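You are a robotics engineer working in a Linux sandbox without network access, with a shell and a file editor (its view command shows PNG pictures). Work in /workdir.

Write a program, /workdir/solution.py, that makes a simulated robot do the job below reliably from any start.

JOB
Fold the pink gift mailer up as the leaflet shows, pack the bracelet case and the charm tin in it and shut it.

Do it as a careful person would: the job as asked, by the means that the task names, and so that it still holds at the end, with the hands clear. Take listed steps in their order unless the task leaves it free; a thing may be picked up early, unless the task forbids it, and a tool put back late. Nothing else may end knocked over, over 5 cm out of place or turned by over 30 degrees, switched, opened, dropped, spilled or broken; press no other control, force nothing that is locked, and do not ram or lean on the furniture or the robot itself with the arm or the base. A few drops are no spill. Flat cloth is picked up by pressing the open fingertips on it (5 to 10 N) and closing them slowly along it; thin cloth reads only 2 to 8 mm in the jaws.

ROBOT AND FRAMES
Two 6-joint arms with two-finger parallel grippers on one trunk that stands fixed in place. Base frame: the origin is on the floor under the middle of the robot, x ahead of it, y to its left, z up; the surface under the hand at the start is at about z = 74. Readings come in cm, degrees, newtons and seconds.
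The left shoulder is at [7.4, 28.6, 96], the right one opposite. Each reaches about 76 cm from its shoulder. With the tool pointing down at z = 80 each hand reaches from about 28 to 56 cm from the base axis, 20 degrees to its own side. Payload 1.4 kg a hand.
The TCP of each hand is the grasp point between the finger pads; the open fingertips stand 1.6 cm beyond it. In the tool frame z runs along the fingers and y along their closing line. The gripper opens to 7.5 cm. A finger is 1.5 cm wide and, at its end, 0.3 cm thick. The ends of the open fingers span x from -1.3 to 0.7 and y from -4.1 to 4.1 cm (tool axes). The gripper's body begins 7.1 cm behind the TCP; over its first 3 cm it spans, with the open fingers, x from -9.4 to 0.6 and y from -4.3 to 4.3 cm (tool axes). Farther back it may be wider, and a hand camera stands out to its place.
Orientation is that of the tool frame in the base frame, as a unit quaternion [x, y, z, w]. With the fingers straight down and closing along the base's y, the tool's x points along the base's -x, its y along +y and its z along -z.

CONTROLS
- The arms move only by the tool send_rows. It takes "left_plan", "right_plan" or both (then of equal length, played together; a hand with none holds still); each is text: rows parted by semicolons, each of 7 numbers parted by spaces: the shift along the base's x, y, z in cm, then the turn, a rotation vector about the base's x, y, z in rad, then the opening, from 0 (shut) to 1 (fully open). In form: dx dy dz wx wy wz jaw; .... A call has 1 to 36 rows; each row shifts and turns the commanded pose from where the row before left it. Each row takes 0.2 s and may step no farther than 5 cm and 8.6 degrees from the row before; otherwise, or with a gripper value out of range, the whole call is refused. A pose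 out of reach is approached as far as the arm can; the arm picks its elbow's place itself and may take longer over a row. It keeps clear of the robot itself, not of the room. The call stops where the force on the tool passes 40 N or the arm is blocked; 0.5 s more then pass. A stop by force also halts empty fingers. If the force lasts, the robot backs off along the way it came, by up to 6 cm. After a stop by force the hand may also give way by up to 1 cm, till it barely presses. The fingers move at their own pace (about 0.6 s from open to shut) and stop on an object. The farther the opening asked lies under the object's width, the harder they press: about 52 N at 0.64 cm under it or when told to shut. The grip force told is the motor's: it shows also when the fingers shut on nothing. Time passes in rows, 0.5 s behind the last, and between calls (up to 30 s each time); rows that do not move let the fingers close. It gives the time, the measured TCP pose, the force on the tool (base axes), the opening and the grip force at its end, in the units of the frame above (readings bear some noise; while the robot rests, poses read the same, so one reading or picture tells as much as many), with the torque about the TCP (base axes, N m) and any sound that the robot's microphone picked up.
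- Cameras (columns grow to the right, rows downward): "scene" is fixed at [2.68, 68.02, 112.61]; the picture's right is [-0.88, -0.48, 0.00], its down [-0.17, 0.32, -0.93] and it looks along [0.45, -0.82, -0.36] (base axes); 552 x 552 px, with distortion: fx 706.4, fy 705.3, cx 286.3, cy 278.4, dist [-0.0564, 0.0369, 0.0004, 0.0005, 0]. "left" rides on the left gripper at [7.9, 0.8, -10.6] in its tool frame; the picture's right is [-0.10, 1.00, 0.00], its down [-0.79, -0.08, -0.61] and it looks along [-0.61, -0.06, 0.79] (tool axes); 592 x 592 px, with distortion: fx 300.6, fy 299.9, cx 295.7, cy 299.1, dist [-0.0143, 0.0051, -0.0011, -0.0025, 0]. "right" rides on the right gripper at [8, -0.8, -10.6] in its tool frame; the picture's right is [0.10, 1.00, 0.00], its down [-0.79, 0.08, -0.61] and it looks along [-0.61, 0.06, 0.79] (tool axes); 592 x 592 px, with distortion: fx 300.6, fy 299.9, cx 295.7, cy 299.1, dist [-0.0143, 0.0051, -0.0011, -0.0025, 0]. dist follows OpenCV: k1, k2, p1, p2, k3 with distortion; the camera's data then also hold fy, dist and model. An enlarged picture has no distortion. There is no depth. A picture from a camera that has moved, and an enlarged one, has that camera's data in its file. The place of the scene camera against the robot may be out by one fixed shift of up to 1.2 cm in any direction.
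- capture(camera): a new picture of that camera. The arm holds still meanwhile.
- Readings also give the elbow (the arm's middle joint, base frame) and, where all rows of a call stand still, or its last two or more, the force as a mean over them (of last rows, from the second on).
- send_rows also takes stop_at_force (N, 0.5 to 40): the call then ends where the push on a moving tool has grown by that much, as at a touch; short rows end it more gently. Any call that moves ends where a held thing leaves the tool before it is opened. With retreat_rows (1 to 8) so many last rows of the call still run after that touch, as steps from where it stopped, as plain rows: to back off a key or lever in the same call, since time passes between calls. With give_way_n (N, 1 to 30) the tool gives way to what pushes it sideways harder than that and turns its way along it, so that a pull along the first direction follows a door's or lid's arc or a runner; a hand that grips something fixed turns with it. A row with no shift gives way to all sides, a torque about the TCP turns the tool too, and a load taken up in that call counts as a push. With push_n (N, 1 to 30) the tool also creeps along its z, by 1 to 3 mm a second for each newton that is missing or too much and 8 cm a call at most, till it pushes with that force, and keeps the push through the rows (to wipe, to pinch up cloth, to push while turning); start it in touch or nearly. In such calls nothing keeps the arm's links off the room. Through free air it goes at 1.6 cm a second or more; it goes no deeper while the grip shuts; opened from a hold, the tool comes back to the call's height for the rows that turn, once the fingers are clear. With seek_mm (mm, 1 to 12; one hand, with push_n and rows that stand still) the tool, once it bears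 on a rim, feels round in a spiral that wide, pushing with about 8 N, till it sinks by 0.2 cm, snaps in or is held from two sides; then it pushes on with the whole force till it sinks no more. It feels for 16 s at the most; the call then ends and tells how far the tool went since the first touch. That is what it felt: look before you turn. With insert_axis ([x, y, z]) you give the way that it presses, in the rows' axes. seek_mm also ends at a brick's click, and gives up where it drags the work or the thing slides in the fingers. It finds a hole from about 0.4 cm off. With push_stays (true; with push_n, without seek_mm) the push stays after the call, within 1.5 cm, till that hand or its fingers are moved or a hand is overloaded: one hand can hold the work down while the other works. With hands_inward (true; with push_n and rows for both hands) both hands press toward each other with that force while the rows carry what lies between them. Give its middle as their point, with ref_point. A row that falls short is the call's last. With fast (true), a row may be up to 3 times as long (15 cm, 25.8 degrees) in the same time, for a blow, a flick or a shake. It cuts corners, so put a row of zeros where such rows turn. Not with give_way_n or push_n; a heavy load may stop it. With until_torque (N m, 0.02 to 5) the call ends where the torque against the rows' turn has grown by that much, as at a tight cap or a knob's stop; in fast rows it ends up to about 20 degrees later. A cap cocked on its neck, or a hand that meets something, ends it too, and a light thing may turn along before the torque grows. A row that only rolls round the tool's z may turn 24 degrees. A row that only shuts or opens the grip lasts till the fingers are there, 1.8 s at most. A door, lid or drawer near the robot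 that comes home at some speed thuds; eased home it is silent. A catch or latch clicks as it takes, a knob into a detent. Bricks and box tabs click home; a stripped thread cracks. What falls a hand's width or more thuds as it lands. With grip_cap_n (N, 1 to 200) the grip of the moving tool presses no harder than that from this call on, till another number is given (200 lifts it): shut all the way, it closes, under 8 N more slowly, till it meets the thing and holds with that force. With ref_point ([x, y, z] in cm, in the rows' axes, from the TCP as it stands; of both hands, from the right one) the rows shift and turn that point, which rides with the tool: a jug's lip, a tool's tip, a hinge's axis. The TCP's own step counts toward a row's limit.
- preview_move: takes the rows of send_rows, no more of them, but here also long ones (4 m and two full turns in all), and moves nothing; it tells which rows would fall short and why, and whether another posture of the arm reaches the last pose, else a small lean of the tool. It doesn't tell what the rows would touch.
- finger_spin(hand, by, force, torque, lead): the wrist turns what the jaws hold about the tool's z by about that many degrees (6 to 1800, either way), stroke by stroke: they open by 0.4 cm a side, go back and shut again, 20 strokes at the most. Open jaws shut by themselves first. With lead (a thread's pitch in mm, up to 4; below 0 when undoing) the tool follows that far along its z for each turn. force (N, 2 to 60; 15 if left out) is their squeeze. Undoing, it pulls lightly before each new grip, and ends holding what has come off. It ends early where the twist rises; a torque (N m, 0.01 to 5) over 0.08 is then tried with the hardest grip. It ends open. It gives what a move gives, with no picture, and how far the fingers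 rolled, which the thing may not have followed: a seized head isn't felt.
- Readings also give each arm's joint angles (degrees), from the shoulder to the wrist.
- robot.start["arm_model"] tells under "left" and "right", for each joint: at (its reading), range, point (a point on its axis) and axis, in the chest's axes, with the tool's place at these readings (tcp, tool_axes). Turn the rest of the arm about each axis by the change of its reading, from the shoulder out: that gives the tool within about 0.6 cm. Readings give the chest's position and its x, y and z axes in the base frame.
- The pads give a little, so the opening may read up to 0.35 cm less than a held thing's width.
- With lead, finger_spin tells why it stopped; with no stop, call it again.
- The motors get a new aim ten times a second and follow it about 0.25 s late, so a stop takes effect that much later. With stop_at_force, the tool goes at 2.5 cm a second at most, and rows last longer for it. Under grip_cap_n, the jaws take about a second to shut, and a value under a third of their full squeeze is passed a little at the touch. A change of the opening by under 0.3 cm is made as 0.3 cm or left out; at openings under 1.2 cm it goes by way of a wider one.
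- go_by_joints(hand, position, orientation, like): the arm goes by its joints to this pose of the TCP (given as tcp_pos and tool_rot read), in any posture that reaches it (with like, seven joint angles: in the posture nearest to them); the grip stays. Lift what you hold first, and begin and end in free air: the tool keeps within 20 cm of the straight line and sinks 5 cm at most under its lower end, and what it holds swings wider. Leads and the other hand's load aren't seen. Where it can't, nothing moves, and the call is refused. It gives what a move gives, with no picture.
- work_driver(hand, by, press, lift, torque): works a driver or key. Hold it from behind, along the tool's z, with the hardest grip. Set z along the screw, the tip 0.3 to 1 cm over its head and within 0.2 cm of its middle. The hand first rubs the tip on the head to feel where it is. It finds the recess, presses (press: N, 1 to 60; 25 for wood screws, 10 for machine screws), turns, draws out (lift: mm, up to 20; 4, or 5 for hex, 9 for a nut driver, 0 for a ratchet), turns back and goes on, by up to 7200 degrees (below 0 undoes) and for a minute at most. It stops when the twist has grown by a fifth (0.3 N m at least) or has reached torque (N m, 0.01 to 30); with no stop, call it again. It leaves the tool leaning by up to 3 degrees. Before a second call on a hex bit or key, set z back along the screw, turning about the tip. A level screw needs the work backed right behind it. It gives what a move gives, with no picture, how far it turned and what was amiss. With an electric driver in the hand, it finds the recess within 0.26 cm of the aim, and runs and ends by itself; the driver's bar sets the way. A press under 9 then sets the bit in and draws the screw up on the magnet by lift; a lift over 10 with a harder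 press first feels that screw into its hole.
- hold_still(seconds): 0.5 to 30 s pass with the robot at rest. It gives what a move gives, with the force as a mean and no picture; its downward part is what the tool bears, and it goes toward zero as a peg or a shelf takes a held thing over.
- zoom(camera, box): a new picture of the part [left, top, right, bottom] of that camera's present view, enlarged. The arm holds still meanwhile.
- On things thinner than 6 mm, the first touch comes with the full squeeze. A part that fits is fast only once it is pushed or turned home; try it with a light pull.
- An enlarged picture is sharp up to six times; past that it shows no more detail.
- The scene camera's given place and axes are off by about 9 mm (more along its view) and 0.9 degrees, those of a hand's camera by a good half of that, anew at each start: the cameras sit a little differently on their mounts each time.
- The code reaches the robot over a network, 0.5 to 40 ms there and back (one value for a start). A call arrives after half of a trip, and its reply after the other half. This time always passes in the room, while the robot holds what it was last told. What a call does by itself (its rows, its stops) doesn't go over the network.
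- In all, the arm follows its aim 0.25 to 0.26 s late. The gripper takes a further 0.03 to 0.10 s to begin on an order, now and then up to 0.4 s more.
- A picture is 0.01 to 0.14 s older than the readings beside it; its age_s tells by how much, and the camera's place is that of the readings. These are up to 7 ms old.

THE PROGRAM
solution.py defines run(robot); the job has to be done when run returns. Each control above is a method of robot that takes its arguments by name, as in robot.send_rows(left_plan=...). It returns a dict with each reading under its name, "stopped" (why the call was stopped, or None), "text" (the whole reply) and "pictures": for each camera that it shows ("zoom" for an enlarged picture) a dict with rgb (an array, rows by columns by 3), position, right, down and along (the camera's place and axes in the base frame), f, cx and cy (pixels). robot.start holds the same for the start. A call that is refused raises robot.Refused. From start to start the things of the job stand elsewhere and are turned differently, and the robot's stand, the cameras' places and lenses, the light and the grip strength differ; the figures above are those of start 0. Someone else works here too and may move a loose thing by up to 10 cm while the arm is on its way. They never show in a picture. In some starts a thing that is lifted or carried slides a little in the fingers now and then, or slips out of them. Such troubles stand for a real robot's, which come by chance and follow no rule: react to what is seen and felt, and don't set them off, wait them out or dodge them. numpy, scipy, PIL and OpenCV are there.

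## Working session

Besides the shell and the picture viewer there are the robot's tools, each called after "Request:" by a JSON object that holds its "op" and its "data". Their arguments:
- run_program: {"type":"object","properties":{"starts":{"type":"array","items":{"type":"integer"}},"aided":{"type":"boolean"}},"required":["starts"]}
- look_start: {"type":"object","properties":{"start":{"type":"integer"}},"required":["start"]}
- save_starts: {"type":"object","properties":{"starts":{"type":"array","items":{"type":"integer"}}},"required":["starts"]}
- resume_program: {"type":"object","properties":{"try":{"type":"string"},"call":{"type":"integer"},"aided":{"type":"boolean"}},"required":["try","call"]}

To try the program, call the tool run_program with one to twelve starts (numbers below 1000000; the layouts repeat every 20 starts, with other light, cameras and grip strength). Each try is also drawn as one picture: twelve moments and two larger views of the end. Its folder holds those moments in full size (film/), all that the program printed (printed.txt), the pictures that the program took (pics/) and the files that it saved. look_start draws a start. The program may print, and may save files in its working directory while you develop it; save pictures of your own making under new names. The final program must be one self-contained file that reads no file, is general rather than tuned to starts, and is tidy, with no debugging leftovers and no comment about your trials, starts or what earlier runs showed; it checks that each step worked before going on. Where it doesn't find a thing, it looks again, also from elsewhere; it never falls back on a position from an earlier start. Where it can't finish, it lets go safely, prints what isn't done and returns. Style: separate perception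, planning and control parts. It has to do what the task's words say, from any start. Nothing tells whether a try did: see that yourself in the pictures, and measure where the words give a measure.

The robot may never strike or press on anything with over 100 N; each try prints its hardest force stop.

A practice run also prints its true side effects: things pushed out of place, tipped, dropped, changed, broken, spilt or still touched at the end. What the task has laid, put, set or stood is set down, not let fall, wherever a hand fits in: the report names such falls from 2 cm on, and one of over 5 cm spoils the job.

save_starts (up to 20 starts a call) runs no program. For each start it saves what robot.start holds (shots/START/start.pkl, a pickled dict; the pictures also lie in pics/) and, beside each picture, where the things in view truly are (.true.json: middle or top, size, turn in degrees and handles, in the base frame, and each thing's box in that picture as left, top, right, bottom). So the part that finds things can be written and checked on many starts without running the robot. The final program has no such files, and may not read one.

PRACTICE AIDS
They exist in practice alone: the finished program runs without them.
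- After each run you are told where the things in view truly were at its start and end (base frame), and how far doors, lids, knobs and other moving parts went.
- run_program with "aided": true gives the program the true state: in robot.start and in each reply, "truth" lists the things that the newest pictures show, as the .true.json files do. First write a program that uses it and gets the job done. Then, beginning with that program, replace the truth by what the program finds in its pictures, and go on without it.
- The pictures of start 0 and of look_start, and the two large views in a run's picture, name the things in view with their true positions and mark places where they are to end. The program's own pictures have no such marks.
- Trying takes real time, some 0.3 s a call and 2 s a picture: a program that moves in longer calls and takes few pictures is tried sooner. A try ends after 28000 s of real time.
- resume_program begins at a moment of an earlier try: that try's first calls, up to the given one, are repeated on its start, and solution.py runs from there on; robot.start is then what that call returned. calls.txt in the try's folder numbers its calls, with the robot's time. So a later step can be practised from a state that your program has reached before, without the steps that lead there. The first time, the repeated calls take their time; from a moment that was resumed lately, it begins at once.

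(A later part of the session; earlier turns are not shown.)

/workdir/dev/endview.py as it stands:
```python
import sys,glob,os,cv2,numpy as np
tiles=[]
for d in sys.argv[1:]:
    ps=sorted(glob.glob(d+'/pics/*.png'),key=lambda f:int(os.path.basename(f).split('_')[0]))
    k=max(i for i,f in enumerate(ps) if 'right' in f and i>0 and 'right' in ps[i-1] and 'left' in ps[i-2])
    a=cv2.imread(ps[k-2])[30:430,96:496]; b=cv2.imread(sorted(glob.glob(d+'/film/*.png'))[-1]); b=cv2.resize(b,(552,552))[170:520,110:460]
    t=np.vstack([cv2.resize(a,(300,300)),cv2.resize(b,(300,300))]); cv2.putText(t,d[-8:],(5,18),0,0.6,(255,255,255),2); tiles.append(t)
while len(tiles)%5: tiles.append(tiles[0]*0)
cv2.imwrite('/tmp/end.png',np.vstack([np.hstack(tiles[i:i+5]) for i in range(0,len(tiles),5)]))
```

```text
truly, at the end (base frame, cm): pink gift mailer middle [39.9, 6.7, 74.1], turned -179.0 degrees; pink gift mailer wall top middle [39.8, 14.1, 79.8], turned to 94.3 degrees (shut 90.0, open 0.0); pink gift mailer front wall middle [39.8, 14.4, 77.0], turned to 89.6 degrees (shut 90.0, open 0.0); pink gift mailer inner wall middle [39.8, 13.7, 77.0], turned to 85.6 degrees (shut 90.0, open 0.0); pink gift mailer lid flap middle [39.8, 13.3, 77.2], turned to 86.1 degrees (shut 90.0, open 0.0); pink gift mailer right side middle [31.2, 6.6, 77.0], turned to 89.8 degrees (shut 90.0, open 0.0); pink gift mailer right lid wing middle [31.8, 6.2, 77.6], turned to 94.1 degrees (shut 90.0, open 0.0); pink gift mailer lid middle [39.9, 6.0, 79.7], turned to 93.1 degrees (shut 90.0, open 0.0); folding leaflet middle [65.1, 29.0, 87.3], turned 90.0 degrees; pink gift mailer left lid wing middle [47.9, 6.4, 77.6], turned to 94.4 degrees (shut 90.0, open 0.0); pink gift mailer left side middle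 [48.5, 6.8, 77.0], turned to 89.8 degrees (shut 90.0, open 0.0); pink gift mailer right back ear middle [34.3, -0.7, 77.0], turned to 89.5 degrees (shut 90.0, open 0.0); mailer leaflet middle [65.1, -19.0, 87.3], turned -87.0 degrees; pink gift mailer back wall middle [40.0, -1.1, 77.0], turned to 87.8 degrees (shut 90.0, open 0.0); pink gift mailer left back ear middle [45.7, -0.6, 77.0], turned to 89.5 degrees (shut 90.0, open 0.0)
truly, parts that move: pink gift mailer wall top turns from 90 (shut) to 0 (open) degrees: -0 at the start, -0 to 94.7 on the way, 94.3 at the end; pink gift mailer front wall turns from 90 (shut) to 0 (open) degrees: 0 at the start, -0.2 to 90.5 on the way, 89.6 at the end; pink gift mailer inner wall turns from 90 (shut) to 0 (open) degrees: -0 at the start, -0.4 to 108.7 on the way, 85.6 at the end; pink gift mailer left front ear turns from 90 (shut) to 0 (open) degrees: -0 at the start, -10 to 153 on the way, 89.6 at the end; pink gift mailer left side turns from 90 (shut) to 0 (open) degrees: -0 at the start, -0.1 to 139.6 on the way, 89.8 at the end; pink gift mailer right front ear turns from 90 (shut) to 0 (open) degrees: -0 at the start, -6.5 to 166.7 on the way, 89.6 at the end; pink gift mailer right back ear turns from 90 (shut) to 0 (open) degrees: 0 at the start, -6.5 to 168.6 on the way, 89.5 at the end; pink gift mailer right lid wing turns from 90 (shut) to 0 (open) degrees: 0 at the start, 0 to 159.4 on the way, 94.1 at the end
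Backing off: a move was cut short: stopped in row 7 (left hand): the force on the tool passed its limit at 40 N (the readings are from after the stop); the commanded pose is now the measured one.
The mailer is folded, packed and shut.

start 503: the program ran to its end; ended at 1752 s after 1033 calls; force stops 1, the hardest at 40 N; side effects: none; picture: runs/111_start503/film.png
truly, at the start (base frame, cm): pink gift mailer middle [31.2, 3.2, 74.1], turned -170.0 degrees; bracelet case middle [27.3, -44.3, 74.9], turned -169.0 degrees; pink gift mailer inside top [31.2, 3.0, 74.3], turned -170.0 degrees; charm tin middle [39.5, 42.3, 74.8], turned -172.0 degrees; pink gift mailer inner wall middle [28.2, 19.8, 74.1], turned to -0.0 degrees (shut 90.0, open 0.0); pink gift mailer wall top middle [28.8, 16.7, 74.1], turned to -0.0 degrees (shut 90.0, open 0.0); pink gift mailer left front ear middle [40.7, 15.3, 74.1], turned to -0.0 degrees (shut 90.0, open 0.0); pink gift mailer front wall middle [29.3, 13.5, 74.1], turned to -0.0 degrees (shut 90.0, open 0.0); pink gift mailer left side middle [42.5, 5.2, 74.1], turned to -0.0 degrees (shut 90.0, open 0.0); pink gift mailer right front ear middle [18.0, 11.2, 74.1], turned to -0.0 degrees (shut 90.0, open 0.0); pink gift mailer right side middle [19.8, 1.1, 74.1], turned to -0.0 degrees (shut 90.0, open 0.0); pink gift mailer lid flap middle [36.5, -26.4, 74.1], turned to 0.0 degrees (shut 90.0, open 0.0); folding leaflet middle [60.1, 34.0, 87.3], turned 90.0 degrees; pink gift mailer left back ear middle [44.3, -4.9, 74.1], turned to 0.0 degrees (shut 90.0, open 0.0); pink gift mailer back wall middle [33.0, -7.2, 74.1], turned to -0.0 degrees (shut 90.0, open 0.0); pink gift mailer right back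 ear middle [21.7, -9.0, 74.1], turned to 0.0 degrees (shut 90.0, open 0.0)
truly, at the end (base frame, cm): pink gift mailer middle [38.4, 6.1, 74.1], turned 178.0 degrees; pink gift mailer inside top [38.4, 5.9, 74.3], turned 178.0 degrees; pink gift mailer wall top middle [38.6, 13.4, 79.8], turned to 94.9 degrees (shut 90.0, open 0.0); pink gift mailer front wall middle [38.6, 13.8, 77.0], turned to 89.6 degrees (shut 90.0, open 0.0); pink gift mailer inner wall middle [38.6, 13.1, 77.0], turned to 85.5 degrees (shut 90.0, open 0.0); pink gift mailer lid flap middle [38.5, 12.6, 77.1], turned to 85.2 degrees (shut 90.0, open 0.0); folding leaflet middle [60.1, 34.0, 87.3], turned 90.0 degrees; pink gift mailer right side middle [29.7, 6.3, 77.0], turned to 89.8 degrees (shut 90.0, open 0.0); pink gift mailer right lid wing middle [30.3, 5.9, 77.5], turned to 94.7 degrees (shut 90.0, open 0.0); pink gift mailer lid middle [38.3, 5.4, 79.7], turned to 93.4 degrees (shut 90.0, open 0.0); pink gift mailer right back ear middle [32.4, -1.1, 77.0], turned to 89.5 degrees (shut 90.0, open 0.0); pink gift mailer left lid wing middle [46.4, 5.4, 77.5], turned to 94.4 degrees (shut 90.0, open 0.0); pink gift mailer left side middle [47.0, 5.8, 77.0], turned to 89.8 degrees (shut 90.0, open 0.0); pink gift mailer back wall middle [38.1, -1.7, 77.0], turned to 87.9 degrees (shut 90.0, open 0.0); pink gift mailer left back ear middle [43.9, -1.4, 77.0], turned to 89.5 degrees (shut 90.0, open 0.0); mailer leaflet middle [63.1, -12.4, 87.3], turned -106.0 degrees
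truly, parts that move: pink gift mailer inner wall turns from 90 (shut) to 0 (open) degrees: -0 at the start, -0.4 to 108.8 on the way, 85.5 at the end; pink gift mailer wall top turns from 90 (shut) to 0 (open) degrees: -0 at the start, -0.1 to 96.2 on the way, 94.9 at the end; pink gift mailer left front ear turns from 90 (shut) to 0 (open) degrees: -0 at the start, -14.1 to 148.9 on the way, 89.6 at the end; pink gift mailer front wall turns from 90 (shut) to 0 (open) degrees: -0 at the start, -0.2 to 90.5 on the way, 89.6 at the end; pink gift mailer left side turns from 90 (shut) to 0 (open) degrees: -0 at the start, -0 to 141.6 on the way, 89.8 at the end; pink gift mailer right front ear turns from 90 (shut) to 0 (open) degrees: -0 at the start, -15.5 to 161.8 on the way, 89.6 at the end; pink gift mailer right side turns from 90 (shut) to 0 (open) degrees: -0 at the start, -0 to 142.2 on the way, 89.8 at the end; pink gift mailer lid flap turns from 90 (shut) to 0 (open) degrees: 0 at the start, 0 to 113.8 on the way, 85.2 at the end
Backing off: a move was cut short: stopped in row 7 (left hand): the force on the tool passed its limit at 40 N (the readings are from after the stop); the commanded pose is now the measured one.
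The mailer is folded, packed and shut.

start 504: the program ran to its end; ended at 1524 s after 873 calls; force stops 0; side effects: none; picture: runs/111_start504/film.png
truly, at the start (base frame, cm): pink gift mailer middle [45.8, 0.4, 74.1], turned 177.0 degrees; bracelet case middle [65.1, -44.0, 74.9], turned 55.0 degrees; pink gift mailer inside top [45.8, 0.2, 74.3], turned 177.0 degrees; charm tin middle [39.6, 29.4, 74.8], turned -91.0 degrees; pink gift mailer right front ear middle [34.8, 11.2, 74.2], turned to 0.0 degrees (shut 90.0, open 0.0); pink gift mailer right side middle [34.3, 1.0, 74.1], turned to 0.0 degrees (shut 90.0, open 0.0); pink gift mailer right back ear middle [33.8, -9.3, 74.1], turned to 0.0 degrees (shut 90.0, open 0.0); pink gift mailer front wall middle [46.3, 10.9, 74.1], turned to -0.0 degrees (shut 90.0, open 0.0); pink gift mailer wall top middle [46.5, 14.1, 74.2], turned to -0.0 degrees (shut 90.0, open 0.0); pink gift mailer inner wall middle [46.6, 17.2, 74.2], turned to -0.0 degrees (shut 90.0, open 0.0); pink gift mailer lid flap middle [44.3, -29.6, 74.1], turned to -0.0 degrees (shut 90.0, open 0.0); pink gift mailer back wall middle [45.3, -10.1, 74.1], turned to -0.0 degrees (shut 90.0, open 0.0); pink gift mailer right lid wing middle [34.4, -19.9, 74.1], turned to 0.0 degrees (shut 90.0, open 0.0); pink gift mailer left front ear middle [57.8, 10.1, 74.2], turned to 0.0 degrees (shut 90.0, open 0.0); pink gift mailer left side middle [57.3, -0.2, 74.1], turned to 0.0 degrees (shut 90.0, open 0.0); pink gift mailer lid middle [44.8, -20.1, 74.1], turned to 0.0 degrees (shut 90.0, open 0.0)
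truly, at the end (base frame, cm): pink gift mailer middle [40.2, 5.0, 74.1], turned 178.0 degrees; pink gift mailer inside top [40.2, 4.8, 74.3], turned 178.0 degrees; pink gift mailer wall top middle [40.4, 12.4, 79.9], turned to 90.3 degrees (shut 90.0, open 0.0); pink gift mailer front wall middle [40.4, 12.7, 77.0], turned to 89.5 degrees (shut 90.0, open 0.0); pink gift mailer inner wall middle [40.4, 12.0, 77.0], turned to 89.0 degrees (shut 90.0, open 0.0); pink gift mailer lid flap middle [40.4, 11.5, 77.3], turned to 87.1 degrees (shut 90.0, open 0.0); pink gift mailer left front ear middle [46.1, 12.2, 77.0], turned to 89.6 degrees (shut 90.0, open 0.0); pink gift mailer right side middle [31.5, 5.3, 77.0], turned to 89.4 degrees (shut 90.0, open 0.0); pink gift mailer right lid wing middle [32.1, 4.9, 77.6], turned to 91.9 degrees (shut 90.0, open 0.0); pink gift mailer lid middle [40.2, 4.3, 79.8], turned to 92.7 degrees (shut 90.0, open 0.0); pink gift mailer right back ear middle [34.2, -2.2, 77.0], turned to 89.5 degrees (shut 90.0, open 0.0); pink gift mailer back wall middle [40.0, -2.7, 77.0], turned to 87.8 degrees (shut 90.0, open 0.0); pink gift mailer left lid wing middle [48.3, 4.4, 77.6], turned to 92.1 degrees (shut 90.0, open 0.0); pink gift mailer left side middle [48.9, 4.8, 77.0], turned to 89.4 degrees (shut 90.0, open 0.0); pink gift mailer left back ear middle [45.7, -2.5, 77.0], turned to 89.5 degrees (shut 90.0, open 0.0); folding leaflet middle [70.1, 34.0, 87.3], turned 90.0 degrees
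truly, parts that move: pink gift mailer right front ear turns from 90 (shut) to 0 (open) degrees: 0 at the start, -16.2 to 155.8 on the way, 89.6 at the end; pink gift mailer right side turns from 90 (shut) to 0 (open) degrees: 0 at the start, 0 to 142.2 on the way, 89.4 at the end; pink gift mailer right back ear turns from 90 (shut) to 0 (open) degrees: 0 at the start, -16.2 to 170 on the way, 89.5 at the end; pink gift mailer front wall turns from 90 (shut) to 0 (open) degrees: -0 at the start, -0.2 to 90.5 on the way, 89.5 at the end; pink gift mailer wall top turns from 90 (shut) to 0 (open) degrees: -0 at the start, -0 to 91.4 on the way, 90.3 at the end; pink gift mailer inner wall turns from 90 (shut) to 0 (open) degrees: -0 at the start, -0.4 to 121.7 on the way, 89 at the end; pink gift mailer lid flap turns from 90 (shut) to 0 (open) degrees: -0 at the start, -0 to 116.5 on the way, 87.1 at the end; pink gift mailer back wall turns from 90 (shut) to 0 (open) degrees: -0 at the start, -1.5 to 90.6 on the way, 87.8 at the end
The mailer is folded, packed and shut.

start 505: the program ran to its end; ended at 1535 s after 891 calls; force stops 0; side effects: none; picture: runs/111_start505/film.png
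truly, at the start (base frame, cm): pink gift mailer middle [36.6, 1.1, 74.1], turned 158.0 degrees; bracelet case middle [42.3, -43.4, 74.9], turned 80.0 degrees; pink gift mailer inside top [36.5, 1.0, 74.3], turned 158.0 degrees; charm tin middle [35.3, 30.6, 74.8], turned 37.0 degrees; pink gift mailer right front ear middle [29.8, 15.0, 74.1], turned to -0.0 degrees (shut 90.0, open 0.0); pink gift mailer right side middle [25.9, 5.5, 74.1], turned to -0.0 degrees (shut 90.0, open 0.0); pink gift mailer front wall middle [40.6, 10.9, 74.1], turned to -0.0 degrees (shut 90.0, open 0.0); pink gift mailer left lid wing middle [38.4, -22.1, 74.1], turned to 0.0 degrees (shut 90.0, open 0.0); pink gift mailer wall top middle [41.8, 13.8, 74.1], turned to -0.0 degrees (shut 90.0, open 0.0); pink gift mailer lid middle [28.9, -17.9, 74.1], turned to 0.0 degrees (shut 90.0, open 0.0); pink gift mailer inner wall middle [42.9, 16.8, 74.1], turned to -0.0 degrees (shut 90.0, open 0.0); pink gift mailer lid flap middle [25.3, -26.7, 74.1], turned to 0.0 degrees (shut 90.0, open 0.0); pink gift mailer back wall middle [32.6, -8.6, 74.1], turned to -0.0 degrees (shut 90.0, open 0.0); pink gift mailer left back ear middle [43.4, -12.7, 74.1], turned to 0.0 degrees (shut 90.0, open 0.0); pink gift mailer right back ear middle [22.1, -4.0, 74.1], turned to 0.0 degrees (shut 90.0, open 0.0); pink gift mailer right lid wing middle [19.1, -14.3, 74.1], turned to 0.0 degrees (shut 90.0, open 0.0)
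truly, at the end (base frame, cm): pink gift mailer middle [39.7, 6.2, 74.1], turned -178.0 degrees; pink gift mailer wall top middle [39.5, 13.6, 79.9], turned to 90.0 degrees (shut 90.0, open 0.0); pink gift mailer front wall middle [39.5, 13.9, 77.0], turned to 89.5 degrees (shut 90.0, open 0.0); pink gift mailer inner wall middle [39.5, 13.2, 77.0], turned to 89.3 degrees (shut 90.0, open 0.0); pink gift mailer lid flap middle [39.5, 12.8, 77.2], turned to 86.8 degrees (shut 90.0, open 0.0); pink gift mailer left front ear middle [45.2, 13.7, 77.0], turned to 89.6 degrees (shut 90.0, open 0.0); pink gift mailer right side middle [31.0, 6.0, 77.0], turned to 89.4 degrees (shut 90.0, open 0.0); pink gift mailer right lid wing middle [31.7, 5.6, 77.6], turned to 95.7 degrees (shut 90.0, open 0.0); pink gift mailer lid middle [39.7, 5.5, 79.7], turned to 93.1 degrees (shut 90.0, open 0.0); folding leaflet middle [65.1, 29.0, 87.3], turned 90.0 degrees; pink gift mailer left lid wing middle [47.7, 6.0, 77.6], turned to 95.3 degrees (shut 90.0, open 0.0); pink gift mailer left side middle [48.4, 6.5, 77.0], turned to 89.4 degrees (shut 90.0, open 0.0); pink gift mailer right back ear middle [34.1, -1.3, 77.0], turned to 89.5 degrees (shut 90.0, open 0.0); pink gift mailer back wall middle [39.9, -1.5, 77.0], turned to 87.9 degrees (shut 90.0, open 0.0); pink gift mailer left back ear middle [45.6, -0.9, 77.0], turned to 89.5 degrees (shut 90.0, open 0.0); mailer leaflet middle [68.1, -18.0, 87.3], turned -89.0 degrees
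truly, parts that move: pink gift mailer right front ear turns from 90 (shut) to 0 (open) degrees: -0 at the start, -18.1 to 161.8 on the way, 89.6 at the end; pink gift mailer right side turns from 90 (shut) to 0 (open) degrees: -0 at the start, -0.1 to 142.8 on the way, 89.4 at the end; pink gift mailer front wall turns from 90 (shut) to 0 (open) degrees: -0 at the start, -0.2 to 90.5 on the way, 89.5 at the end; pink gift mailer left lid wing turns from 90 (shut) to 0 (open) degrees: 0 at the start, 0 to 160.4 on the way, 95.3 at the end; pink gift mailer wall top turns from 90 (shut) to 0 (open) degrees: -0 at the start, -0 to 91.2 on the way, 90 at the end; pink gift mailer lid turns from 90 (shut) to 0 (open) degrees: 0 at the start, -0.6 to 93.1 on the way, 93.1 at the end; pink gift mailer inner wall turns from 90 (shut) to 0 (open) degrees: -0 at the start, -0.5 to 121.4 on the way, 89.3 at the end; pink gift mailer lid flap turns from 90 (shut) to 0 (open) degrees: 0 at the start, 0 to 118.9 on the way, 86.8 at the end
The mailer is folded, packed and shut.

start 506: the program ran to its end; ended at 1489 s after 855 calls; force stops 0; side effects: none; picture: runs/111_start506/film.png
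truly, at the start (base frame, cm): pink gift mailer middle [41.1, 7.3, 74.1], turned -169.0 degrees; bracelet case middle [29.4, -34.8, 74.9], turned -98.0 degrees; pink gift mailer inside top [41.1, 7.1, 74.3], turned -169.0 degrees; charm tin middle [39.3, 37.0, 74.8], turned 120.0 degrees; pink gift mailer right lid wing middle [34.8, -15.1, 74.1], turned to 0.0 degrees (shut 90.0, open 0.0); pink gift mailer right back ear middle [31.7, -5.0, 74.1], turned to 0.0 degrees (shut 90.0, open 0.0); pink gift mailer lid middle [44.9, -12.9, 74.1], turned to 0.0 degrees (shut 90.0, open 0.0); pink gift mailer back wall middle [43.0, -3.0, 74.1], turned to -0.0 degrees (shut 90.0, open 0.0); pink gift mailer right side middle [29.7, 5.1, 74.1], turned to -0.0 degrees (shut 90.0, open 0.0); pink gift mailer lid flap middle [46.7, -22.2, 74.1], turned to 0.0 degrees (shut 90.0, open 0.0); pink gift mailer left lid wing middle [55.2, -11.2, 74.1], turned to 0.0 degrees (shut 90.0, open 0.0); pink gift mailer left back ear middle [54.3, -0.6, 74.1], turned to 0.0 degrees (shut 90.0, open 0.0); pink gift mailer right front ear middle [27.8, 15.2, 74.1], turned to -0.0 degrees (shut 90.0, open 0.0); pink gift mailer left side middle [52.4, 9.5, 74.1], turned to -0.0 degrees (shut 90.0, open 0.0); pink gift mailer front wall middle [39.1, 17.6, 74.1], turned to -0.0 degrees (shut 90.0, open 0.0); pink gift mailer inner wall middle [37.9, 23.8, 74.1], turned to -0.0 degrees (shut 90.0, open 0.0)
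truly, at the end (base frame, cm): pink gift mailer middle [39.9, 6.8, 74.1], turned -177.0 degrees; pink gift mailer inside top [39.9, 6.6, 74.3], turned -177.0 degrees; pink gift mailer wall top middle [39.5, 14.2, 79.9], turned to 90.4 degrees (shut 90.0, open 0.0); pink gift mailer front wall middle [39.5, 14.5, 77.0], turned to 89.5 degrees (shut 90.0, open 0.0); pink gift mailer inner wall middle [39.5, 13.8, 77.0], turned to 88.9 degrees (shut 90.0, open 0.0); pink gift mailer lid flap middle [39.6, 13.3, 77.3], turned to 86.9 degrees (shut 90.0, open 0.0); pink gift mailer left front ear middle [45.3, 14.5, 77.0], turned to 89.6 degrees (shut 90.0, open 0.0); pink gift mailer right side middle [31.3, 6.3, 77.0], turned to 89.4 degrees (shut 90.0, open 0.0); pink gift mailer right lid wing middle [31.9, 6.0, 77.6], turned to 93.5 degrees (shut 90.0, open 0.0); pink gift mailer lid middle [40.0, 6.1, 79.8], turned to 92.9 degrees (shut 90.0, open 0.0); folding leaflet middle [65.1, 34.0, 87.3], turned 90.0 degrees; pink gift mailer left lid wing middle [48.1, 6.9, 77.6], turned to 91.8 degrees (shut 90.0, open 0.0); pink gift mailer left side middle [48.6, 7.3, 77.0], turned to 89.4 degrees (shut 90.0, open 0.0); pink gift mailer right back ear middle [34.6, -0.8, 77.0], turned to 89.5 degrees (shut 90.0, open 0.0); pink gift mailer back wall middle [40.3, -0.9, 77.0], turned to 87.8 degrees (shut 90.0, open 0.0); pink gift mailer left back ear middle [46.1, -0.2, 77.0], turned to 89.5 degrees (shut 90.0, open 0.0)
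truly, parts that move: pink gift mailer right lid wing turns from 90 (shut) to 0 (open) degrees: 0 at the start, 0 to 157.9 on the way, 93.5 at the end; pink gift mailer right back ear turns from 90 (shut) to 0 (open) degrees: 0 at the start, -3 to 165.3 on the way, 89.5 at the end; pink gift mailer lid turns from 90 (shut) to 0 (open) degrees: 0 at the start, -0.7 to 92.9 on the way, 92.9 at the end; pink gift mailer back wall turns from 90 (shut) to 0 (open) degrees: -0 at the start, -1.4 to 90.5 on the way, 87.8 at the end; pink gift mailer right side turns from 90 (shut) to 0 (open) degrees: -0 at the start, -0 to 136 on the way, 89.4 at the end; pink gift mailer lid flap turns from 90 (shut) to 0 (open) degrees: 0 at the start, 0 to 117.4 on the way, 86.9 at the end; pink gift mailer left lid wing turns from 90 (shut) to 0 (open) degrees: 0 at the start, 0 to 161.3 on the way, 91.8 at the end; pink gift mailer left back ear turns from 90 (shut) to 0 (open) degrees: 0 at the start, -5.7 to 168.7 on the way, 89.5 at the end
The mailer is folded, packed and shut.

start 507: the program ran to its end; ended at 1577 s after 922 calls; force stops 0; side effects: none; picture: runs/111_start507/film.png
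truly, at the start (base frame, cm): pink gift mailer middle [35.2, -0.4, 74.1], turned 179.0 degrees; bracelet case middle [34.2, -41.2, 74.9], turned -102.0 degrees; pink gift mailer inside top [35.2, -0.6, 74.3], turned 179.0 degrees; charm tin middle [48.4, 16.8, 74.8], turned 94.0 degrees; pink gift mailer lid middle [34.8, -20.9, 74.1], turned to 0.0 degrees (shut 90.0, open 0.0); pink gift mailer lid flap middle [34.6, -30.5, 74.1], turned to 0.0 degrees (shut 90.0, open 0.0); pink gift mailer right lid wing middle [24.4, -21.1, 74.1], turned to 0.0 degrees (shut 90.0, open 0.0); pink gift mailer back wall middle [35.0, -10.9, 74.1], turned to -0.0 degrees (shut 90.0, open 0.0); pink gift mailer left lid wing middle [45.2, -21.5, 74.1], turned to 0.0 degrees (shut 90.0, open 0.0); pink gift mailer right back ear middle [23.5, -10.4, 74.1], turned to 0.0 degrees (shut 90.0, open 0.0); pink gift mailer left back ear middle [46.5, -10.9, 74.1], turned to 0.0 degrees (shut 90.0, open 0.0); pink gift mailer right side middle [23.7, -0.2, 74.1], turned to -0.0 degrees (shut 90.0, open 0.0); pink gift mailer left side middle [46.7, -0.7, 74.1], turned to -0.0 degrees (shut 90.0, open 0.0); pink gift mailer inner wall middle [35.6, 16.4, 74.1], turned to -0.0 degrees (shut 90.0, open 0.0); pink gift mailer wall top middle [35.5, 13.3, 74.1], turned to -0.0 degrees (shut 90.0, open 0.0); mailer leaflet middle [67.3, -10.3, 87.3], turned -90.0 degrees
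truly, at the end (base frame, cm): pink gift mailer middle [40.1, 6.7, 74.1], turned 179.0 degrees; pink gift mailer inside top [40.1, 6.6, 74.3], turned 179.0 degrees; charm tin middle [35.3, 7.5, 75.1], turned 79.0 degrees; pink gift mailer wall top middle [40.2, 14.1, 79.9], turned to 90.5 degrees (shut 90.0, open 0.0); pink gift mailer front wall middle [40.2, 14.4, 77.0], turned to 89.5 degrees (shut 90.0, open 0.0); pink gift mailer inner wall middle [40.2, 13.7, 77.0], turned to 88.8 degrees (shut 90.0, open 0.0); pink gift mailer lid flap middle [40.2, 13.3, 77.3], turned to 87.1 degrees (shut 90.0, open 0.0); pink gift mailer left front ear middle [45.9, 14.0, 77.0], turned to 89.6 degrees (shut 90.0, open 0.0); pink gift mailer right side middle [31.4, 6.8, 77.0], turned to 89.4 degrees (shut 90.0, open 0.0); pink gift mailer right lid wing middle [32.1, 6.4, 77.6], turned to 94.3 degrees (shut 90.0, open 0.0); pink gift mailer lid middle [40.1, 6.0, 79.8], turned to 92.7 degrees (shut 90.0, open 0.0); folding leaflet middle [65.1, 34.0, 87.3], turned 90.0 degrees; pink gift mailer left lid wing middle [48.1, 6.2, 77.6], turned to 94.9 degrees (shut 90.0, open 0.0); pink gift mailer left side middle [48.8, 6.6, 77.0], turned to 89.4 degrees (shut 90.0, open 0.0); pink gift mailer right back ear middle [34.3, -0.5, 77.0], turned to 89.5 degrees (shut 90.0, open 0.0); pink gift mailer back wall middle [40.0, -1.0, 77.0], turned to 87.8 degrees (shut 90.0, open 0.0)
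truly, parts that move: pink gift mailer lid turns from 90 (shut) to 0 (open) degrees: 0 at the start, -0.8 to 92.7 on the way, 92.7 at the end; pink gift mailer lid flap turns from 90 (shut) to 0 (open) degrees: 0 at the start, 0 to 123.5 on the way, 87.1 at the end; pink gift mailer right lid wing turns from 90 (shut) to 0 (open) degrees: 0 at the start, 0 to 158.4 on the way, 94.3 at the end; pink gift mailer back wall turns from 90 (shut) to 0 (open) degrees: -0 at the start, -1.7 to 90.4 on the way, 87.8 at the end; pink gift mailer left lid wing turns from 90 (shut) to 0 (open) degrees: 0 at the start, 0 to 159.9 on the way, 94.9 at the end; pink gift mailer right back ear turns from 90 (shut) to 0 (open) degrees: 0 at the start, -11.1 to 167 on the way, 89.5 at the end; pink gift mailer left back ear turns from 90 (shut) to 0 (open) degrees: 0 at the start, -3.3 to 168.2 on the way, 89.6 at the end; pink gift mailer right side turns from 90 (shut) to 0 (open) degrees: -0 at the start, -0 to 140.1 on the way, 89.4 at the end
The mailer is folded, packed and shut.

start 508: the program ran to its end; ended at 1691 s after 922 calls; force stops 0; side effects: none; picture: runs/111_start508/film.png
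truly, at the start (base frame, cm): pink gift mailer middle [40.2, -0.7, 74.1], turned 165.0 degrees; bracelet case middle [47.4, -38.5, 74.9], turned -92.0 degrees; pink gift mailer inside top [40.2, -0.9, 74.3], turned 165.0 degrees; charm tin middle [50.2, 30.3, 74.8], turned 99.0 degrees; pink gift mailer right front ear middle [31.7, 12.1, 74.1], turned to -0.0 degrees (shut 90.0, open 0.0); pink gift mailer back wall middle [37.5, -10.9, 74.1], turned to -0.0 degrees (shut 90.0, open 0.0); pink gift mailer right back ear middle [26.5, -7.7, 74.1], turned to 0.0 degrees (shut 90.0, open 0.0); pink gift mailer right lid wing middle [24.9, -18.3, 74.1], turned to 0.0 degrees (shut 90.0, open 0.0); pink gift mailer lid middle [35.0, -20.6, 74.1], turned to 0.0 degrees (shut 90.0, open 0.0); pink gift mailer right side middle [29.1, 2.2, 74.1], turned to -0.0 degrees (shut 90.0, open 0.0); pink gift mailer front wall middle [42.9, 9.5, 74.1], turned to -0.0 degrees (shut 90.0, open 0.0); pink gift mailer wall top middle [43.7, 12.5, 74.1], turned to -0.0 degrees (shut 90.0, open 0.0); pink gift mailer inner wall middle [44.5, 15.6, 74.1], turned to -0.0 degrees (shut 90.0, open 0.0); pink gift mailer lid flap middle [32.6, -29.8, 74.1], turned to 0.0 degrees (shut 90.0, open 0.0); pink gift mailer left lid wing middle [44.9, -23.5, 74.1], turned to 0.0 degrees (shut 90.0, open 0.0); pink gift mailer left back ear middle [48.7, -13.6, 74.1], turned to 0.0 degrees (shut 90.0, open 0.0)
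truly, at the end (base frame, cm): pink gift mailer middle [40.5, 6.3, 74.1], turned 180.0 degrees; pink gift mailer inside top [40.5, 6.1, 74.3], turned 180.0 degrees; charm tin middle [36.9, 6.0, 75.1], turned 99.0 degrees; pink gift mailer right front ear middle [34.8, 13.6, 77.0], turned to 89.6 degrees (shut 90.0, open 0.0); pink gift mailer wall top middle [40.5, 13.6, 79.9], turned to 89.9 degrees (shut 90.0, open 0.0); pink gift mailer front wall middle [40.5, 14.0, 77.0], turned to 89.5 degrees (shut 90.0, open 0.0); pink gift mailer inner wall middle [40.5, 13.3, 77.0], turned to 89.4 degrees (shut 90.0, open 0.0); pink gift mailer lid flap middle [40.5, 12.8, 77.3], turned to 87.1 degrees (shut 90.0, open 0.0); pink gift mailer left front ear middle [46.2, 13.6, 77.0], turned to 89.6 degrees (shut 90.0, open 0.0); pink gift mailer right side middle [31.8, 6.3, 77.0], turned to 89.4 degrees (shut 90.0, open 0.0); pink gift mailer right lid wing middle [32.3, 5.9, 77.6], turned to 91.1 degrees (shut 90.0, open 0.0); pink gift mailer lid middle [40.5, 5.6, 79.8], turned to 92.8 degrees (shut 90.0, open 0.0); pink gift mailer left lid wing middle [48.5, 5.9, 77.6], turned to 93.7 degrees (shut 90.0, open 0.0); pink gift mailer left side middle [49.2, 6.3, 77.0], turned to 89.4 degrees (shut 90.0, open 0.0); pink gift mailer right back ear middle [34.7, -1.0, 77.0], turned to 89.5 degrees (shut 90.0, open 0.0); pink gift mailer back wall middle [40.5, -1.5, 77.0], turned to 87.8 degrees (shut 90.0, open 0.0)
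truly, parts that move: pink gift mailer right front ear turns from 90 (shut) to 0 (open) degrees: -0 at the start, -17 to 158.9 on the way, 89.6 at the end; pink gift mailer back wall turns from 90 (shut) to 0 (open) degrees: -0 at the start, -1.4 to 90.6 on the way, 87.8 at the end; pink gift mailer right back ear turns from 90 (shut) to 0 (open) degrees: 0 at the start, -17 to 166.5 on the way, 89.5 at the end; pink gift mailer right lid wing turns from 90 (shut) to 0 (open) degrees: 0 at the start, 0 to 160.2 on the way, 91.1 at the end; pink gift mailer lid turns from 90 (shut) to 0 (open) degrees: 0 at the start, -0.5 to 92.8 on the way, 92.8 at the end; pink gift mailer right side turns from 90 (shut) to 0 (open) degrees: -0 at the start, -0.1 to 142.4 on the way, 89.4 at the end; pink gift mailer front wall turns from 90 (shut) to 0 (open) degrees: -0 at the start, -0.2 to 90.5 on the way, 89.5 at the end; pink gift mailer wall top turns from 90 (shut) to 0 (open) degrees: -0 at the start, -0 to 91.2 on the way, 89.9 at the end
The mailer is folded, packed and shut.

start 509: the program ran to its end; ended at 1478 s after 855 calls; force stops 0; side effects: none; picture: runs/111_start509/film.png
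truly, at the start (base frame, cm): pink gift mailer middle [38.3, -2.9, 74.1], turned -162.0 degrees; bracelet case middle [35.7, -51.6, 74.9], turned -10.0 degrees; pink gift mailer inside top [38.4, -3.1, 74.3], turned -162.0 degrees; charm tin middle [46.4, 22.8, 74.8], turned -176.0 degrees; pink gift mailer wall top middle [34.2, 10.1, 74.1], turned to -0.0 degrees (shut 90.0, open 0.0); pink gift mailer front wall middle [35.1, 7.1, 74.1], turned to -0.0 degrees (shut 90.0, open 0.0); pink gift mailer inner wall middle [33.2, 13.1, 74.1], turned to -0.0 degrees (shut 90.0, open 0.0); pink gift mailer right front ear middle [24.2, 3.3, 74.1], turned to -0.0 degrees (shut 90.0, open 0.0); pink gift mailer right lid wing middle [34.8, -26.0, 74.1], turned to 0.0 degrees (shut 90.0, open 0.0); pink gift mailer left front ear middle [46.2, 10.3, 74.1], turned to -0.0 degrees (shut 90.0, open 0.0); pink gift mailer right back ear middle [30.5, -16.2, 74.1], turned to 0.0 degrees (shut 90.0, open 0.0); pink gift mailer right side middle [27.3, -6.4, 74.1], turned to -0.0 degrees (shut 90.0, open 0.0); pink gift mailer lid middle [44.5, -22.5, 74.1], turned to 0.0 degrees (shut 90.0, open 0.0); pink gift mailer left side middle [49.3, 0.5, 74.1], turned to -0.0 degrees (shut 90.0, open 0.0); pink gift mailer back wall middle [41.5, -13.0, 74.1], turned to -0.0 degrees (shut 90.0, open 0.0); pink gift mailer lid flap middle [47.4, -31.6, 74.1], turned to 0.0 degrees (shut 90.0, open 0.0)
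truly, at the end (base frame, cm): pink gift mailer middle [40.4, 5.5, 74.1], turned 179.0 degrees; pink gift mailer inside top [40.4, 5.3, 74.3], turned 179.0 degrees; pink gift mailer wall top middle [40.5, 12.9, 79.8], turned to 91.1 degrees (shut 90.0, open 0.0); pink gift mailer front wall middle [40.5, 13.2, 77.0], turned to 89.5 degrees (shut 90.0, open 0.0); pink gift mailer inner wall middle [40.5, 12.5, 77.0], turned to 88.2 degrees (shut 90.0, open 0.0); pink gift mailer lid flap middle [40.5, 12.0, 77.2], turned to 86.9 degrees (shut 90.0, open 0.0); pink gift mailer left front ear middle [46.3, 12.7, 77.0], turned to 89.6 degrees (shut 90.0, open 0.0); pink gift mailer right side middle [31.7, 5.7, 77.0], turned to 89.4 degrees (shut 90.0, open 0.0); pink gift mailer right lid wing middle [32.3, 5.3, 77.6], turned to 93.7 degrees (shut 90.0, open 0.0); pink gift mailer lid middle [40.4, 4.8, 79.7], turned to 93.0 degrees (shut 90.0, open 0.0); pink gift mailer right back ear middle [34.5, -1.7, 77.0], turned to 89.5 degrees (shut 90.0, open 0.0); folding leaflet middle [65.1, 24.0, 87.3], turned 90.0 degrees; pink gift mailer back wall middle [40.2, -2.3, 77.0], turned to 87.8 degrees (shut 90.0, open 0.0); pink gift mailer left lid wing middle [48.4, 4.9, 77.6], turned to 94.6 degrees (shut 90.0, open 0.0); pink gift mailer left side middle [49.0, 5.3, 77.0], turned to 89.4 degrees (shut 90.0, open 0.0); pink gift mailer left back ear middle [46.0, -2.0, 77.0], turned to 89.5 degrees (shut 90.0, open 0.0)
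truly, parts that move: pink gift mailer wall top turns from 90 (shut) to 0 (open) degrees: -0 at the start, -0 to 92.2 on the way, 91.1 at the end; pink gift mailer front wall turns from 90 (shut) to 0 (open) degrees: -0 at the start, -0.1 to 90.5 on the way, 89.5 at the end; pink gift mailer inner wall turns from 90 (shut) to 0 (open) degrees: -0 at the start, -0.6 to 121.6 on the way, 88.2 at the end; pink gift mailer right front ear turns from 90 (shut) to 0 (open) degrees: -0 at the start, -4.2 to 164.9 on the way, 89.6 at the end; pink gift mailer right lid wing turns from 90 (shut) to 0 (open) degrees: 0 at the start, 0 to 157.9 on the way, 93.7 at the end; pink gift mailer left front ear turns from 90 (shut) to 0 (open) degrees: -0 at the start, -6.2 to 154.9 on the way, 89.6 at the end; pink gift mailer right back ear turns from 90 (shut) to 0 (open) degrees: 0 at the start, -4.2 to 166.1 on the way, 89.5 at the end; pink gift mailer right side turns from 90 (shut) to 0 (open) degrees: -0 at the start, -0 to 136.8 on the way, 89.4 at the end
The mailer is folded, packed and shut.
```

```bash
cd /workdir; cp solution.py dev/solution_run111.py; python3 dev/endview.py runs/111_start50[0-9]; grep -n "def roll_front" -A135 src/e_planning.py | cut -d- -f2-; grep -n "def listen" -A12 src/d_control.py; grep -n "^TRAY\|^COVER" -A2 src/*.py
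```

```text
401:    def roll_front(self):
        """Stands the front wall up and rolls its inner wall down over the ears; ends with both between the left fingers."""
        control = self.control

        def side_grip(x, z, jaw, push=0):
            return self.at((-x, -1.8, z), 90, 30, -90, jaw, (0, 0, -push))

        def finger(y, z, gap=0.0, which=-1):
            return self.at((0, y, z), 0, 48, 90, gap, ref=fingertip(which, gap))

        def on_inner(roll, inner, radius, lean):
            """One fingertip presses the inner wall while the other backs the front wall."""
            panel = self.folded("inner", front=90, roll=roll, inner=inner)
            point = carry(panel, (0, INNER_Y + radius, -0.3))
            gap = np.clip((7.95 - point[1]) / cos(lean) + 0.6, 3 if roll + inner < 140 else 0, JAW)
            return self.at(point, 0, lean, 90, gap, 18 / (radius + 0.6) * panel[:3, 2], fingertip(-1, gap))

        flat = self.angle("front") < 25
        self.come_over("left", finger(21.5, 9))
        self.come_over("right", side_grip(9.3, 8, 4))
        control.move("right", side_grip(9.3, 1.6, 4), step=2, grip_cap_n=40)
        control.move("right", side_grip(SIDE_X, 1.3, 0), rest=5)
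        control.move("right", side_grip(SIDE_X, 1.3, 0, 18))
        if flat:
            control.move("left", finger(21.5, 2), grip_cap_n=60)
            control.move("left", finger(20.5, 0.5), finger(18.8, 0.5), finger(18.0, 1.6), step=0.6)
            control.move("left", finger(15.4, 5.4), finger(12, 8.4), finger(8.6, 9.6, 3), step=0.8)
            for stage in ((12, 18, 3.2, 48), (28, 26, 3.2, 46), (40, 36, 3.1, 42)):
                control.move("left", on_inner(*stage), step=0.5)
        else:
            control.move("left", finger(20, 9, JAW, 1), finger(16, 2.4, JAW, 1), grip_cap_n=60)
            control.move("left", finger(8.2, 2.6, JAW, 1), step=0.8)
        for stage in ((48, 44, 2.8, 38), (54, 56, 2.9, 32), (62, 68, 3.4, 26), (68, 78, 3.8, 16), (70, 92, 3.7, 7), (70, 102, 3.7, 3)):
            control.move("left", on_inner(*stage), step=0.5)
        control.move("left", self.astride_front(2.3, 1.4), rest=3, grip_cap_n=12)
        control.move("left", self.astride_front(1.8, 0.2), rest=6, step=0.6, grip_cap_n=20)
        for _ in range(4):
            if control.opening("left") > ROLLED_WALL:       # the tabs are wedged on the floor: take the wall lower down
                gap = control.opening("left") + 1
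                control.move("left", self.astride_front(2, gap), self.astride_front(2, gap), self.astride_front(0.9, gap, 4),
                             step=0.5, grip_cap_n=200)
                control.grip("left", 0)
        if control.opening("left") > ROLLED_WALL:
            raise Trouble("the inner wall does not come up to the front wall")
        if control.opening("left") < 1.5 * CARD:
            raise Trouble("the front wall is not between the fingers")
        control.move("right", side_grip(SIDE_X, 1.5, 0), rest=2)
        control.grip("right", 3, rows=3)
        control.move("right", side_grip(SIDE_X, 9, 3))

    def across_front(self, z, push=0, lean=64):
        """The flank of a right finger laid across the top of the rolled wall."""
        return self.at((-4.4, 7.0, z), -25, lean, -105, 0, (0, -0.1 * push, -push), FLANK)

    def work_wall_down(self):
        """The right hand bears on top of the rolled wall while the left works the inner wall to and fro over its slots."""
        control = self.control
        control.swing(right=self.across_front(11).shifted(-6 * EY))
        control.move("right", self.across_front(8))
        control.move("right", self.across_front(6.7), step=0.5)
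        for push, lean, squeeze in ((14, 64, 10), (21, 64, 10), (26, 64, 10), (26, 66, 10), (29, 66, 20), (29, 68, 10), (32, 68, 30)):
            control.move("right", self.across_front(6.3, push, lean), step=0.5, rest=1)
            control.move("left", self.astride_front(2.0, 1.3), rest=4, grip_cap_n=60)
            control.move("left", self.astride_front(2.0, 0.2), rest=6, grip_cap_n=squeeze)
            control.move("left", self.astride_front(1.6, 0.2, 15), rest=2)
            if control.clicked:
                break
        control.grip("left", 0.2, rows=2, grip_cap_n=40)
        control.move("right", self.across_front(6.7), self.across_front(9), step=1)
        control.move("right", self.across_front(11).shifted(-8 * EY))
        self.park("right")
        control.move("left", self.astride_front(2.0, 2.5), rest=3, grip_cap_n=60)
        self.let_go("left", 4)

    def from_above(self, y, z, push=0):
        """The shut left fingers over the tray's middle line."""
        return self.at((0, y, z), -90, 10, -90, 0, (0, 0, -push))

    def press_front(self, *places):
        """Presses straight down on the front wall's top, at one y after another till its tabs are home."""
        control = self.control
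        self.come_over("left", self.from_above(places[0], 9))
        for y in places:
            control.move("left", self.from_above(y, 7.6), step=1, grip_cap_n=200)
            control.bear_down("left", self.from_above(y, WALL + CARD, 28), 1.2)
            control.wait(SETTING_TIME / 2)
            slipped_off = carry(control.pose("left"), TIP)[2] < TABLE + WALL - 0.9
            control.move("left", self.from_above(y, 7.6), step=1)
            if control.clicked and not slipped_off:
                break

    def level_lid(self):
        """Presses the lid's front end down till it is level with the walls."""
        above, level = self.from_above(5.4, 7.6), self.from_above(5.4, WALL + CARD - 0.1)
        self.control.move("left", above, level, step=0.6)
        self.control.settle("left", level)
        self.control.move("left", above, step=1)

    def pinch_front(self):
        """The left hand holds the tray down by its front wall."""
        self.come_over("left", self.astride_front(8, 4))
        self.control.move("left", self.astride_front(3.8, 4), step=2, grip_cap_n=20)
        self.control.grip("left", 0)
        self.control.move("left", self.astride_front(3.8, 0, 5))

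    def lid_point(self, panel, y, back, lid, flap=0.0, out=0.0):
        """A point on the middle line of a panel behind the floor, so far off its outer face (mailer axes)."""
        return carry(self.folded(panel, back=back, lid=lid, flap=flap), (0, y, -out))

    def lid_lies(self):
        """Whether the lid's end is too near the table for a finger to pass under it."""
        return self.lid_point("lid", FLAP_Y, self.angle("back"), self.angle("lid"))[2] < 2.1

    def lift_lid(self):
        """Lifts the lid by its flap till it stays off the table."""
        control, flap = self.control, self.estimate.angles["flap"]

        def grip(back, jaw, depth=2.3):
            lid = min(back / 2, 8)
            lean = max(90 - flap - back - lid, -16)
            return self.at(self.lid_point("flap", FLAP_END + depth, back, lid, 90 - lean - back - lid), 0, lean, -90, jaw)

        self.come_over("right", grip(0, 3, -2))
        control.move("right", grip(0, 3, -2), grip(0, 3), step=1.5, grip_cap_n=30)
        control.grip("right", 0)
        control.move("right", *[grip(back, 0) for back in range(6, 43, 6)], step=1.5, exact=False)
        control.wait(4)
        control.move("right", *[grip(back, 0) for back in (36, 30, 24, 18)], step=1.5, exact=False)
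        control.grip("right", 3, rows=3)
        control.move("right", grip(18, 3, -3))

    def behind_lid(self, back, lid, radius, lean=48):
        """The right fingertips on the lid's outer face, so far from its hinge."""
        return self.at(self.lid_point("lid", LID_Y - radius, back, lid, out=0.45), 0, lean, -90, 0)

    def raise_back(self):
73:    def listen(self):
74-        self.clicked |= bool(re.search(r"heard:.*click", self.reading["text"]))
75-
76-    def picture(self, hand, box=None):
77-        if box is None:
78-            data = self.robot.capture(camera=hand)["pictures"][hand]
79-        else:
80-            data = self.robot.zoom(camera=hand, box=list(box))["pictures"]["zoom"]
81-        return Picture(data, hand, self.joints(hand), self.read_pose(hand), self.opening(hand))
82-
83-    # ---- from stations to rows
84-
85-    def rebase(self, hand, jaw):
src/b_geometry.py:118:TRAY = {"front": 90, "roll": 86, "inner": 94, "far side": 89, "near side": 89, "far front ear": 90, "near front ear": 90}
src/b_geometry.py:119:COVER = {"back": 90, "lid": 90, "flap": 90, "far wing": 90, "near wing": 90}
src/b_geometry.py-120-
src/b_geometry.py-121-
```

View /tmp/end.png

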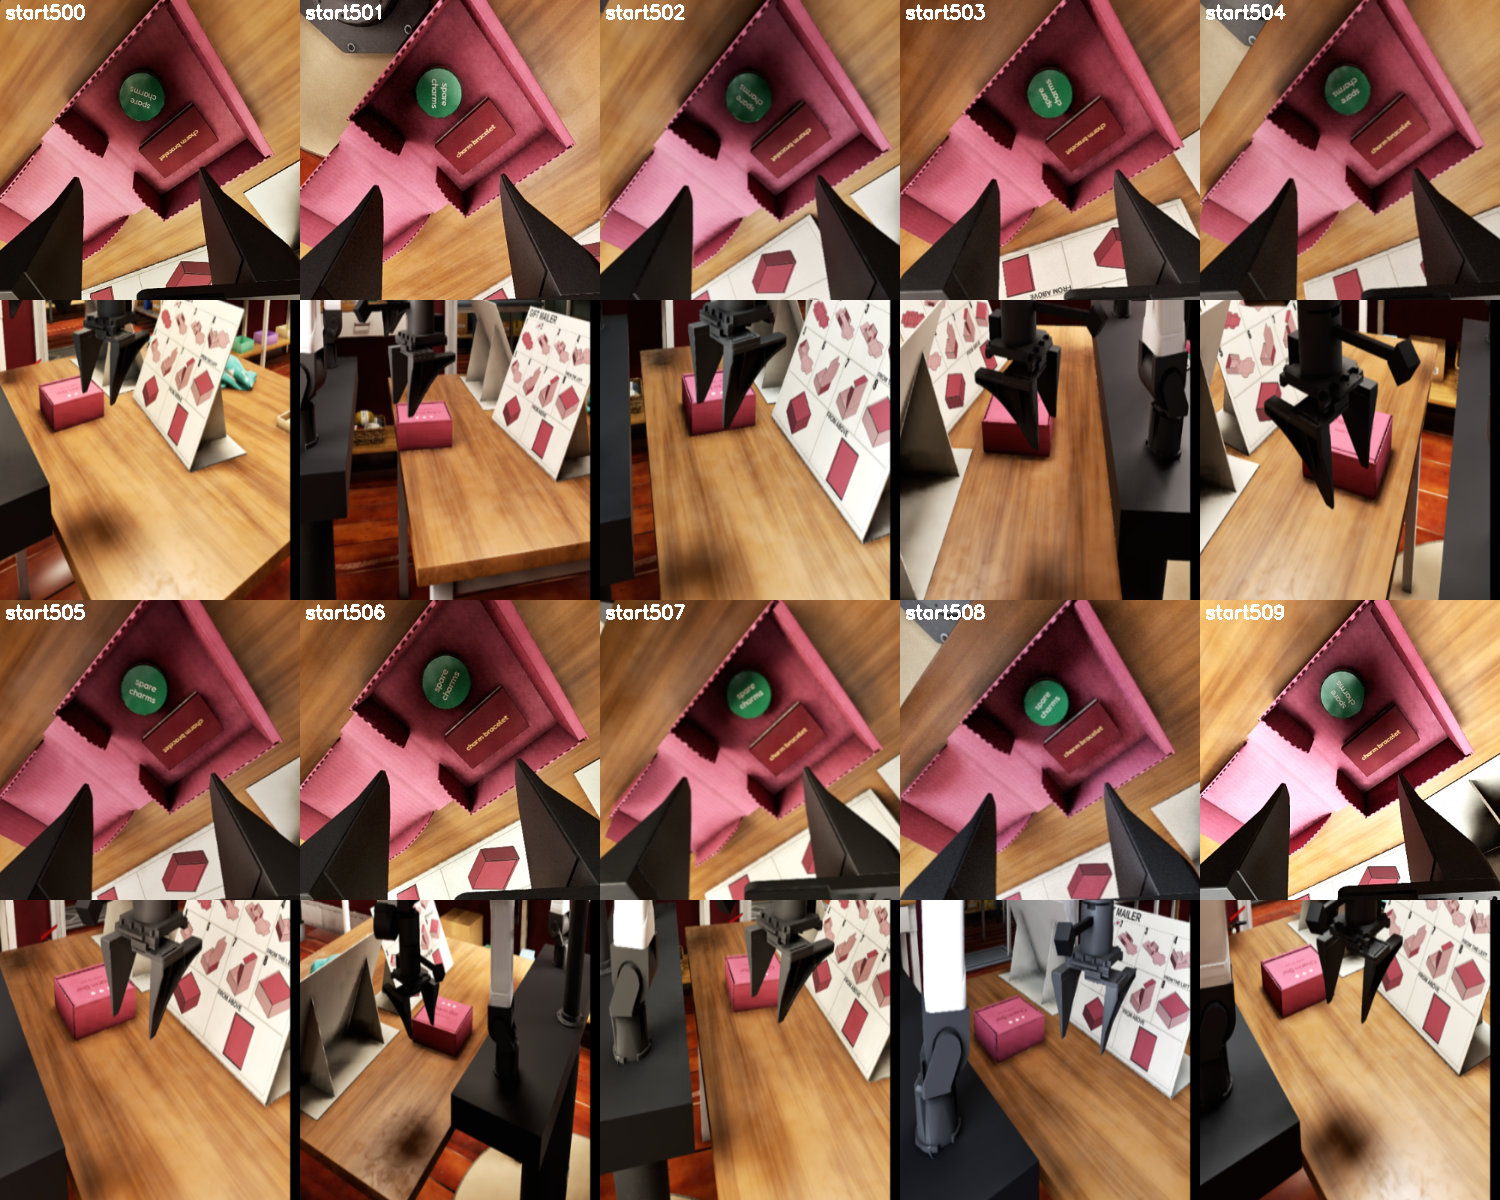

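```bash
cd /workdir; for s in 502 503 505; do echo == $s; awk '{print $1,$2,$4}' runs/111_start$s/calls.txt | grep -v send_rows | awk '$1>380 && $1<760 {printf "%s:%s ", $1, substr($3,1,4)} END{print ""}'; done; grep -l " R=9[4-6]" runs/*/log.txt | tail -20; grep -h "click" runs/10[01]_start*/log.txt | cut -c1-150 | head -30
```

```text
== 502
385:hold 391:capt 393:capt 403:hold 411:capt 413:capt 424:hold 432:capt 434:capt 467:capt 469:capt 479:hold 487:capt 489:capt 500:hold 508:capt 510:capt 539:capt 541:capt 593:hold 598:capt 600:capt 611:hold 619:capt 621:capt 653:capt 655:capt 673:hold 677:capt 679:capt 703:hold 709:capt 711:capt 748:capt 750:capt 
== 503
398:capt 400:capt 411:hold 419:capt 421:capt 430:hold 438:capt 440:capt 477:capt 479:capt 512:capt 514:capt 564:hold 569:capt 571:capt 606:capt 608:capt 625:hold 629:capt 631:capt 653:hold 659:capt 661:capt 693:capt 695:capt 722:capt 724:capt 741:hold 745:capt 747:capt 
== 505
385:hold 393:capt 395:capt 427:capt 429:capt 438:hold 446:capt 448:capt 459:hold 467:capt 469:capt 501:capt 503:capt 557:hold 562:capt 564:capt 582:hold 586:capt 588:capt 611:hold 617:capt 619:capt 650:capt 652:capt 670:hold 674:capt 676:capt 696:hold 702:capt 704:capt 722:hold 726:capt 728:capt 753:hold 759:capt 
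runs/059_start13/log.txt
runs/062_start3/log.txt
runs/072_start9/log.txt
runs/073_start9/log.txt
runs/091_start201/log.txt
runs/091_start202/log.txt
runs/091_start214/log.txt
runs/098_start223/log.txt
runs/101_start311/log.txt
  TEXT 591 heard: click, click
  TEXT 384 heard: click, click
  TEXT 502 heard: click, click
  TEXT 509 heard: click, click
  TEXT 543 heard: click, click
  TEXT 603 heard: click, click
  TEXT 399 heard: click, click
  TEXT 493 heard: click, click
  TEXT 598 heard: click, click
  TEXT 394 heard: click, click
  TEXT 436 heard: click, click
```

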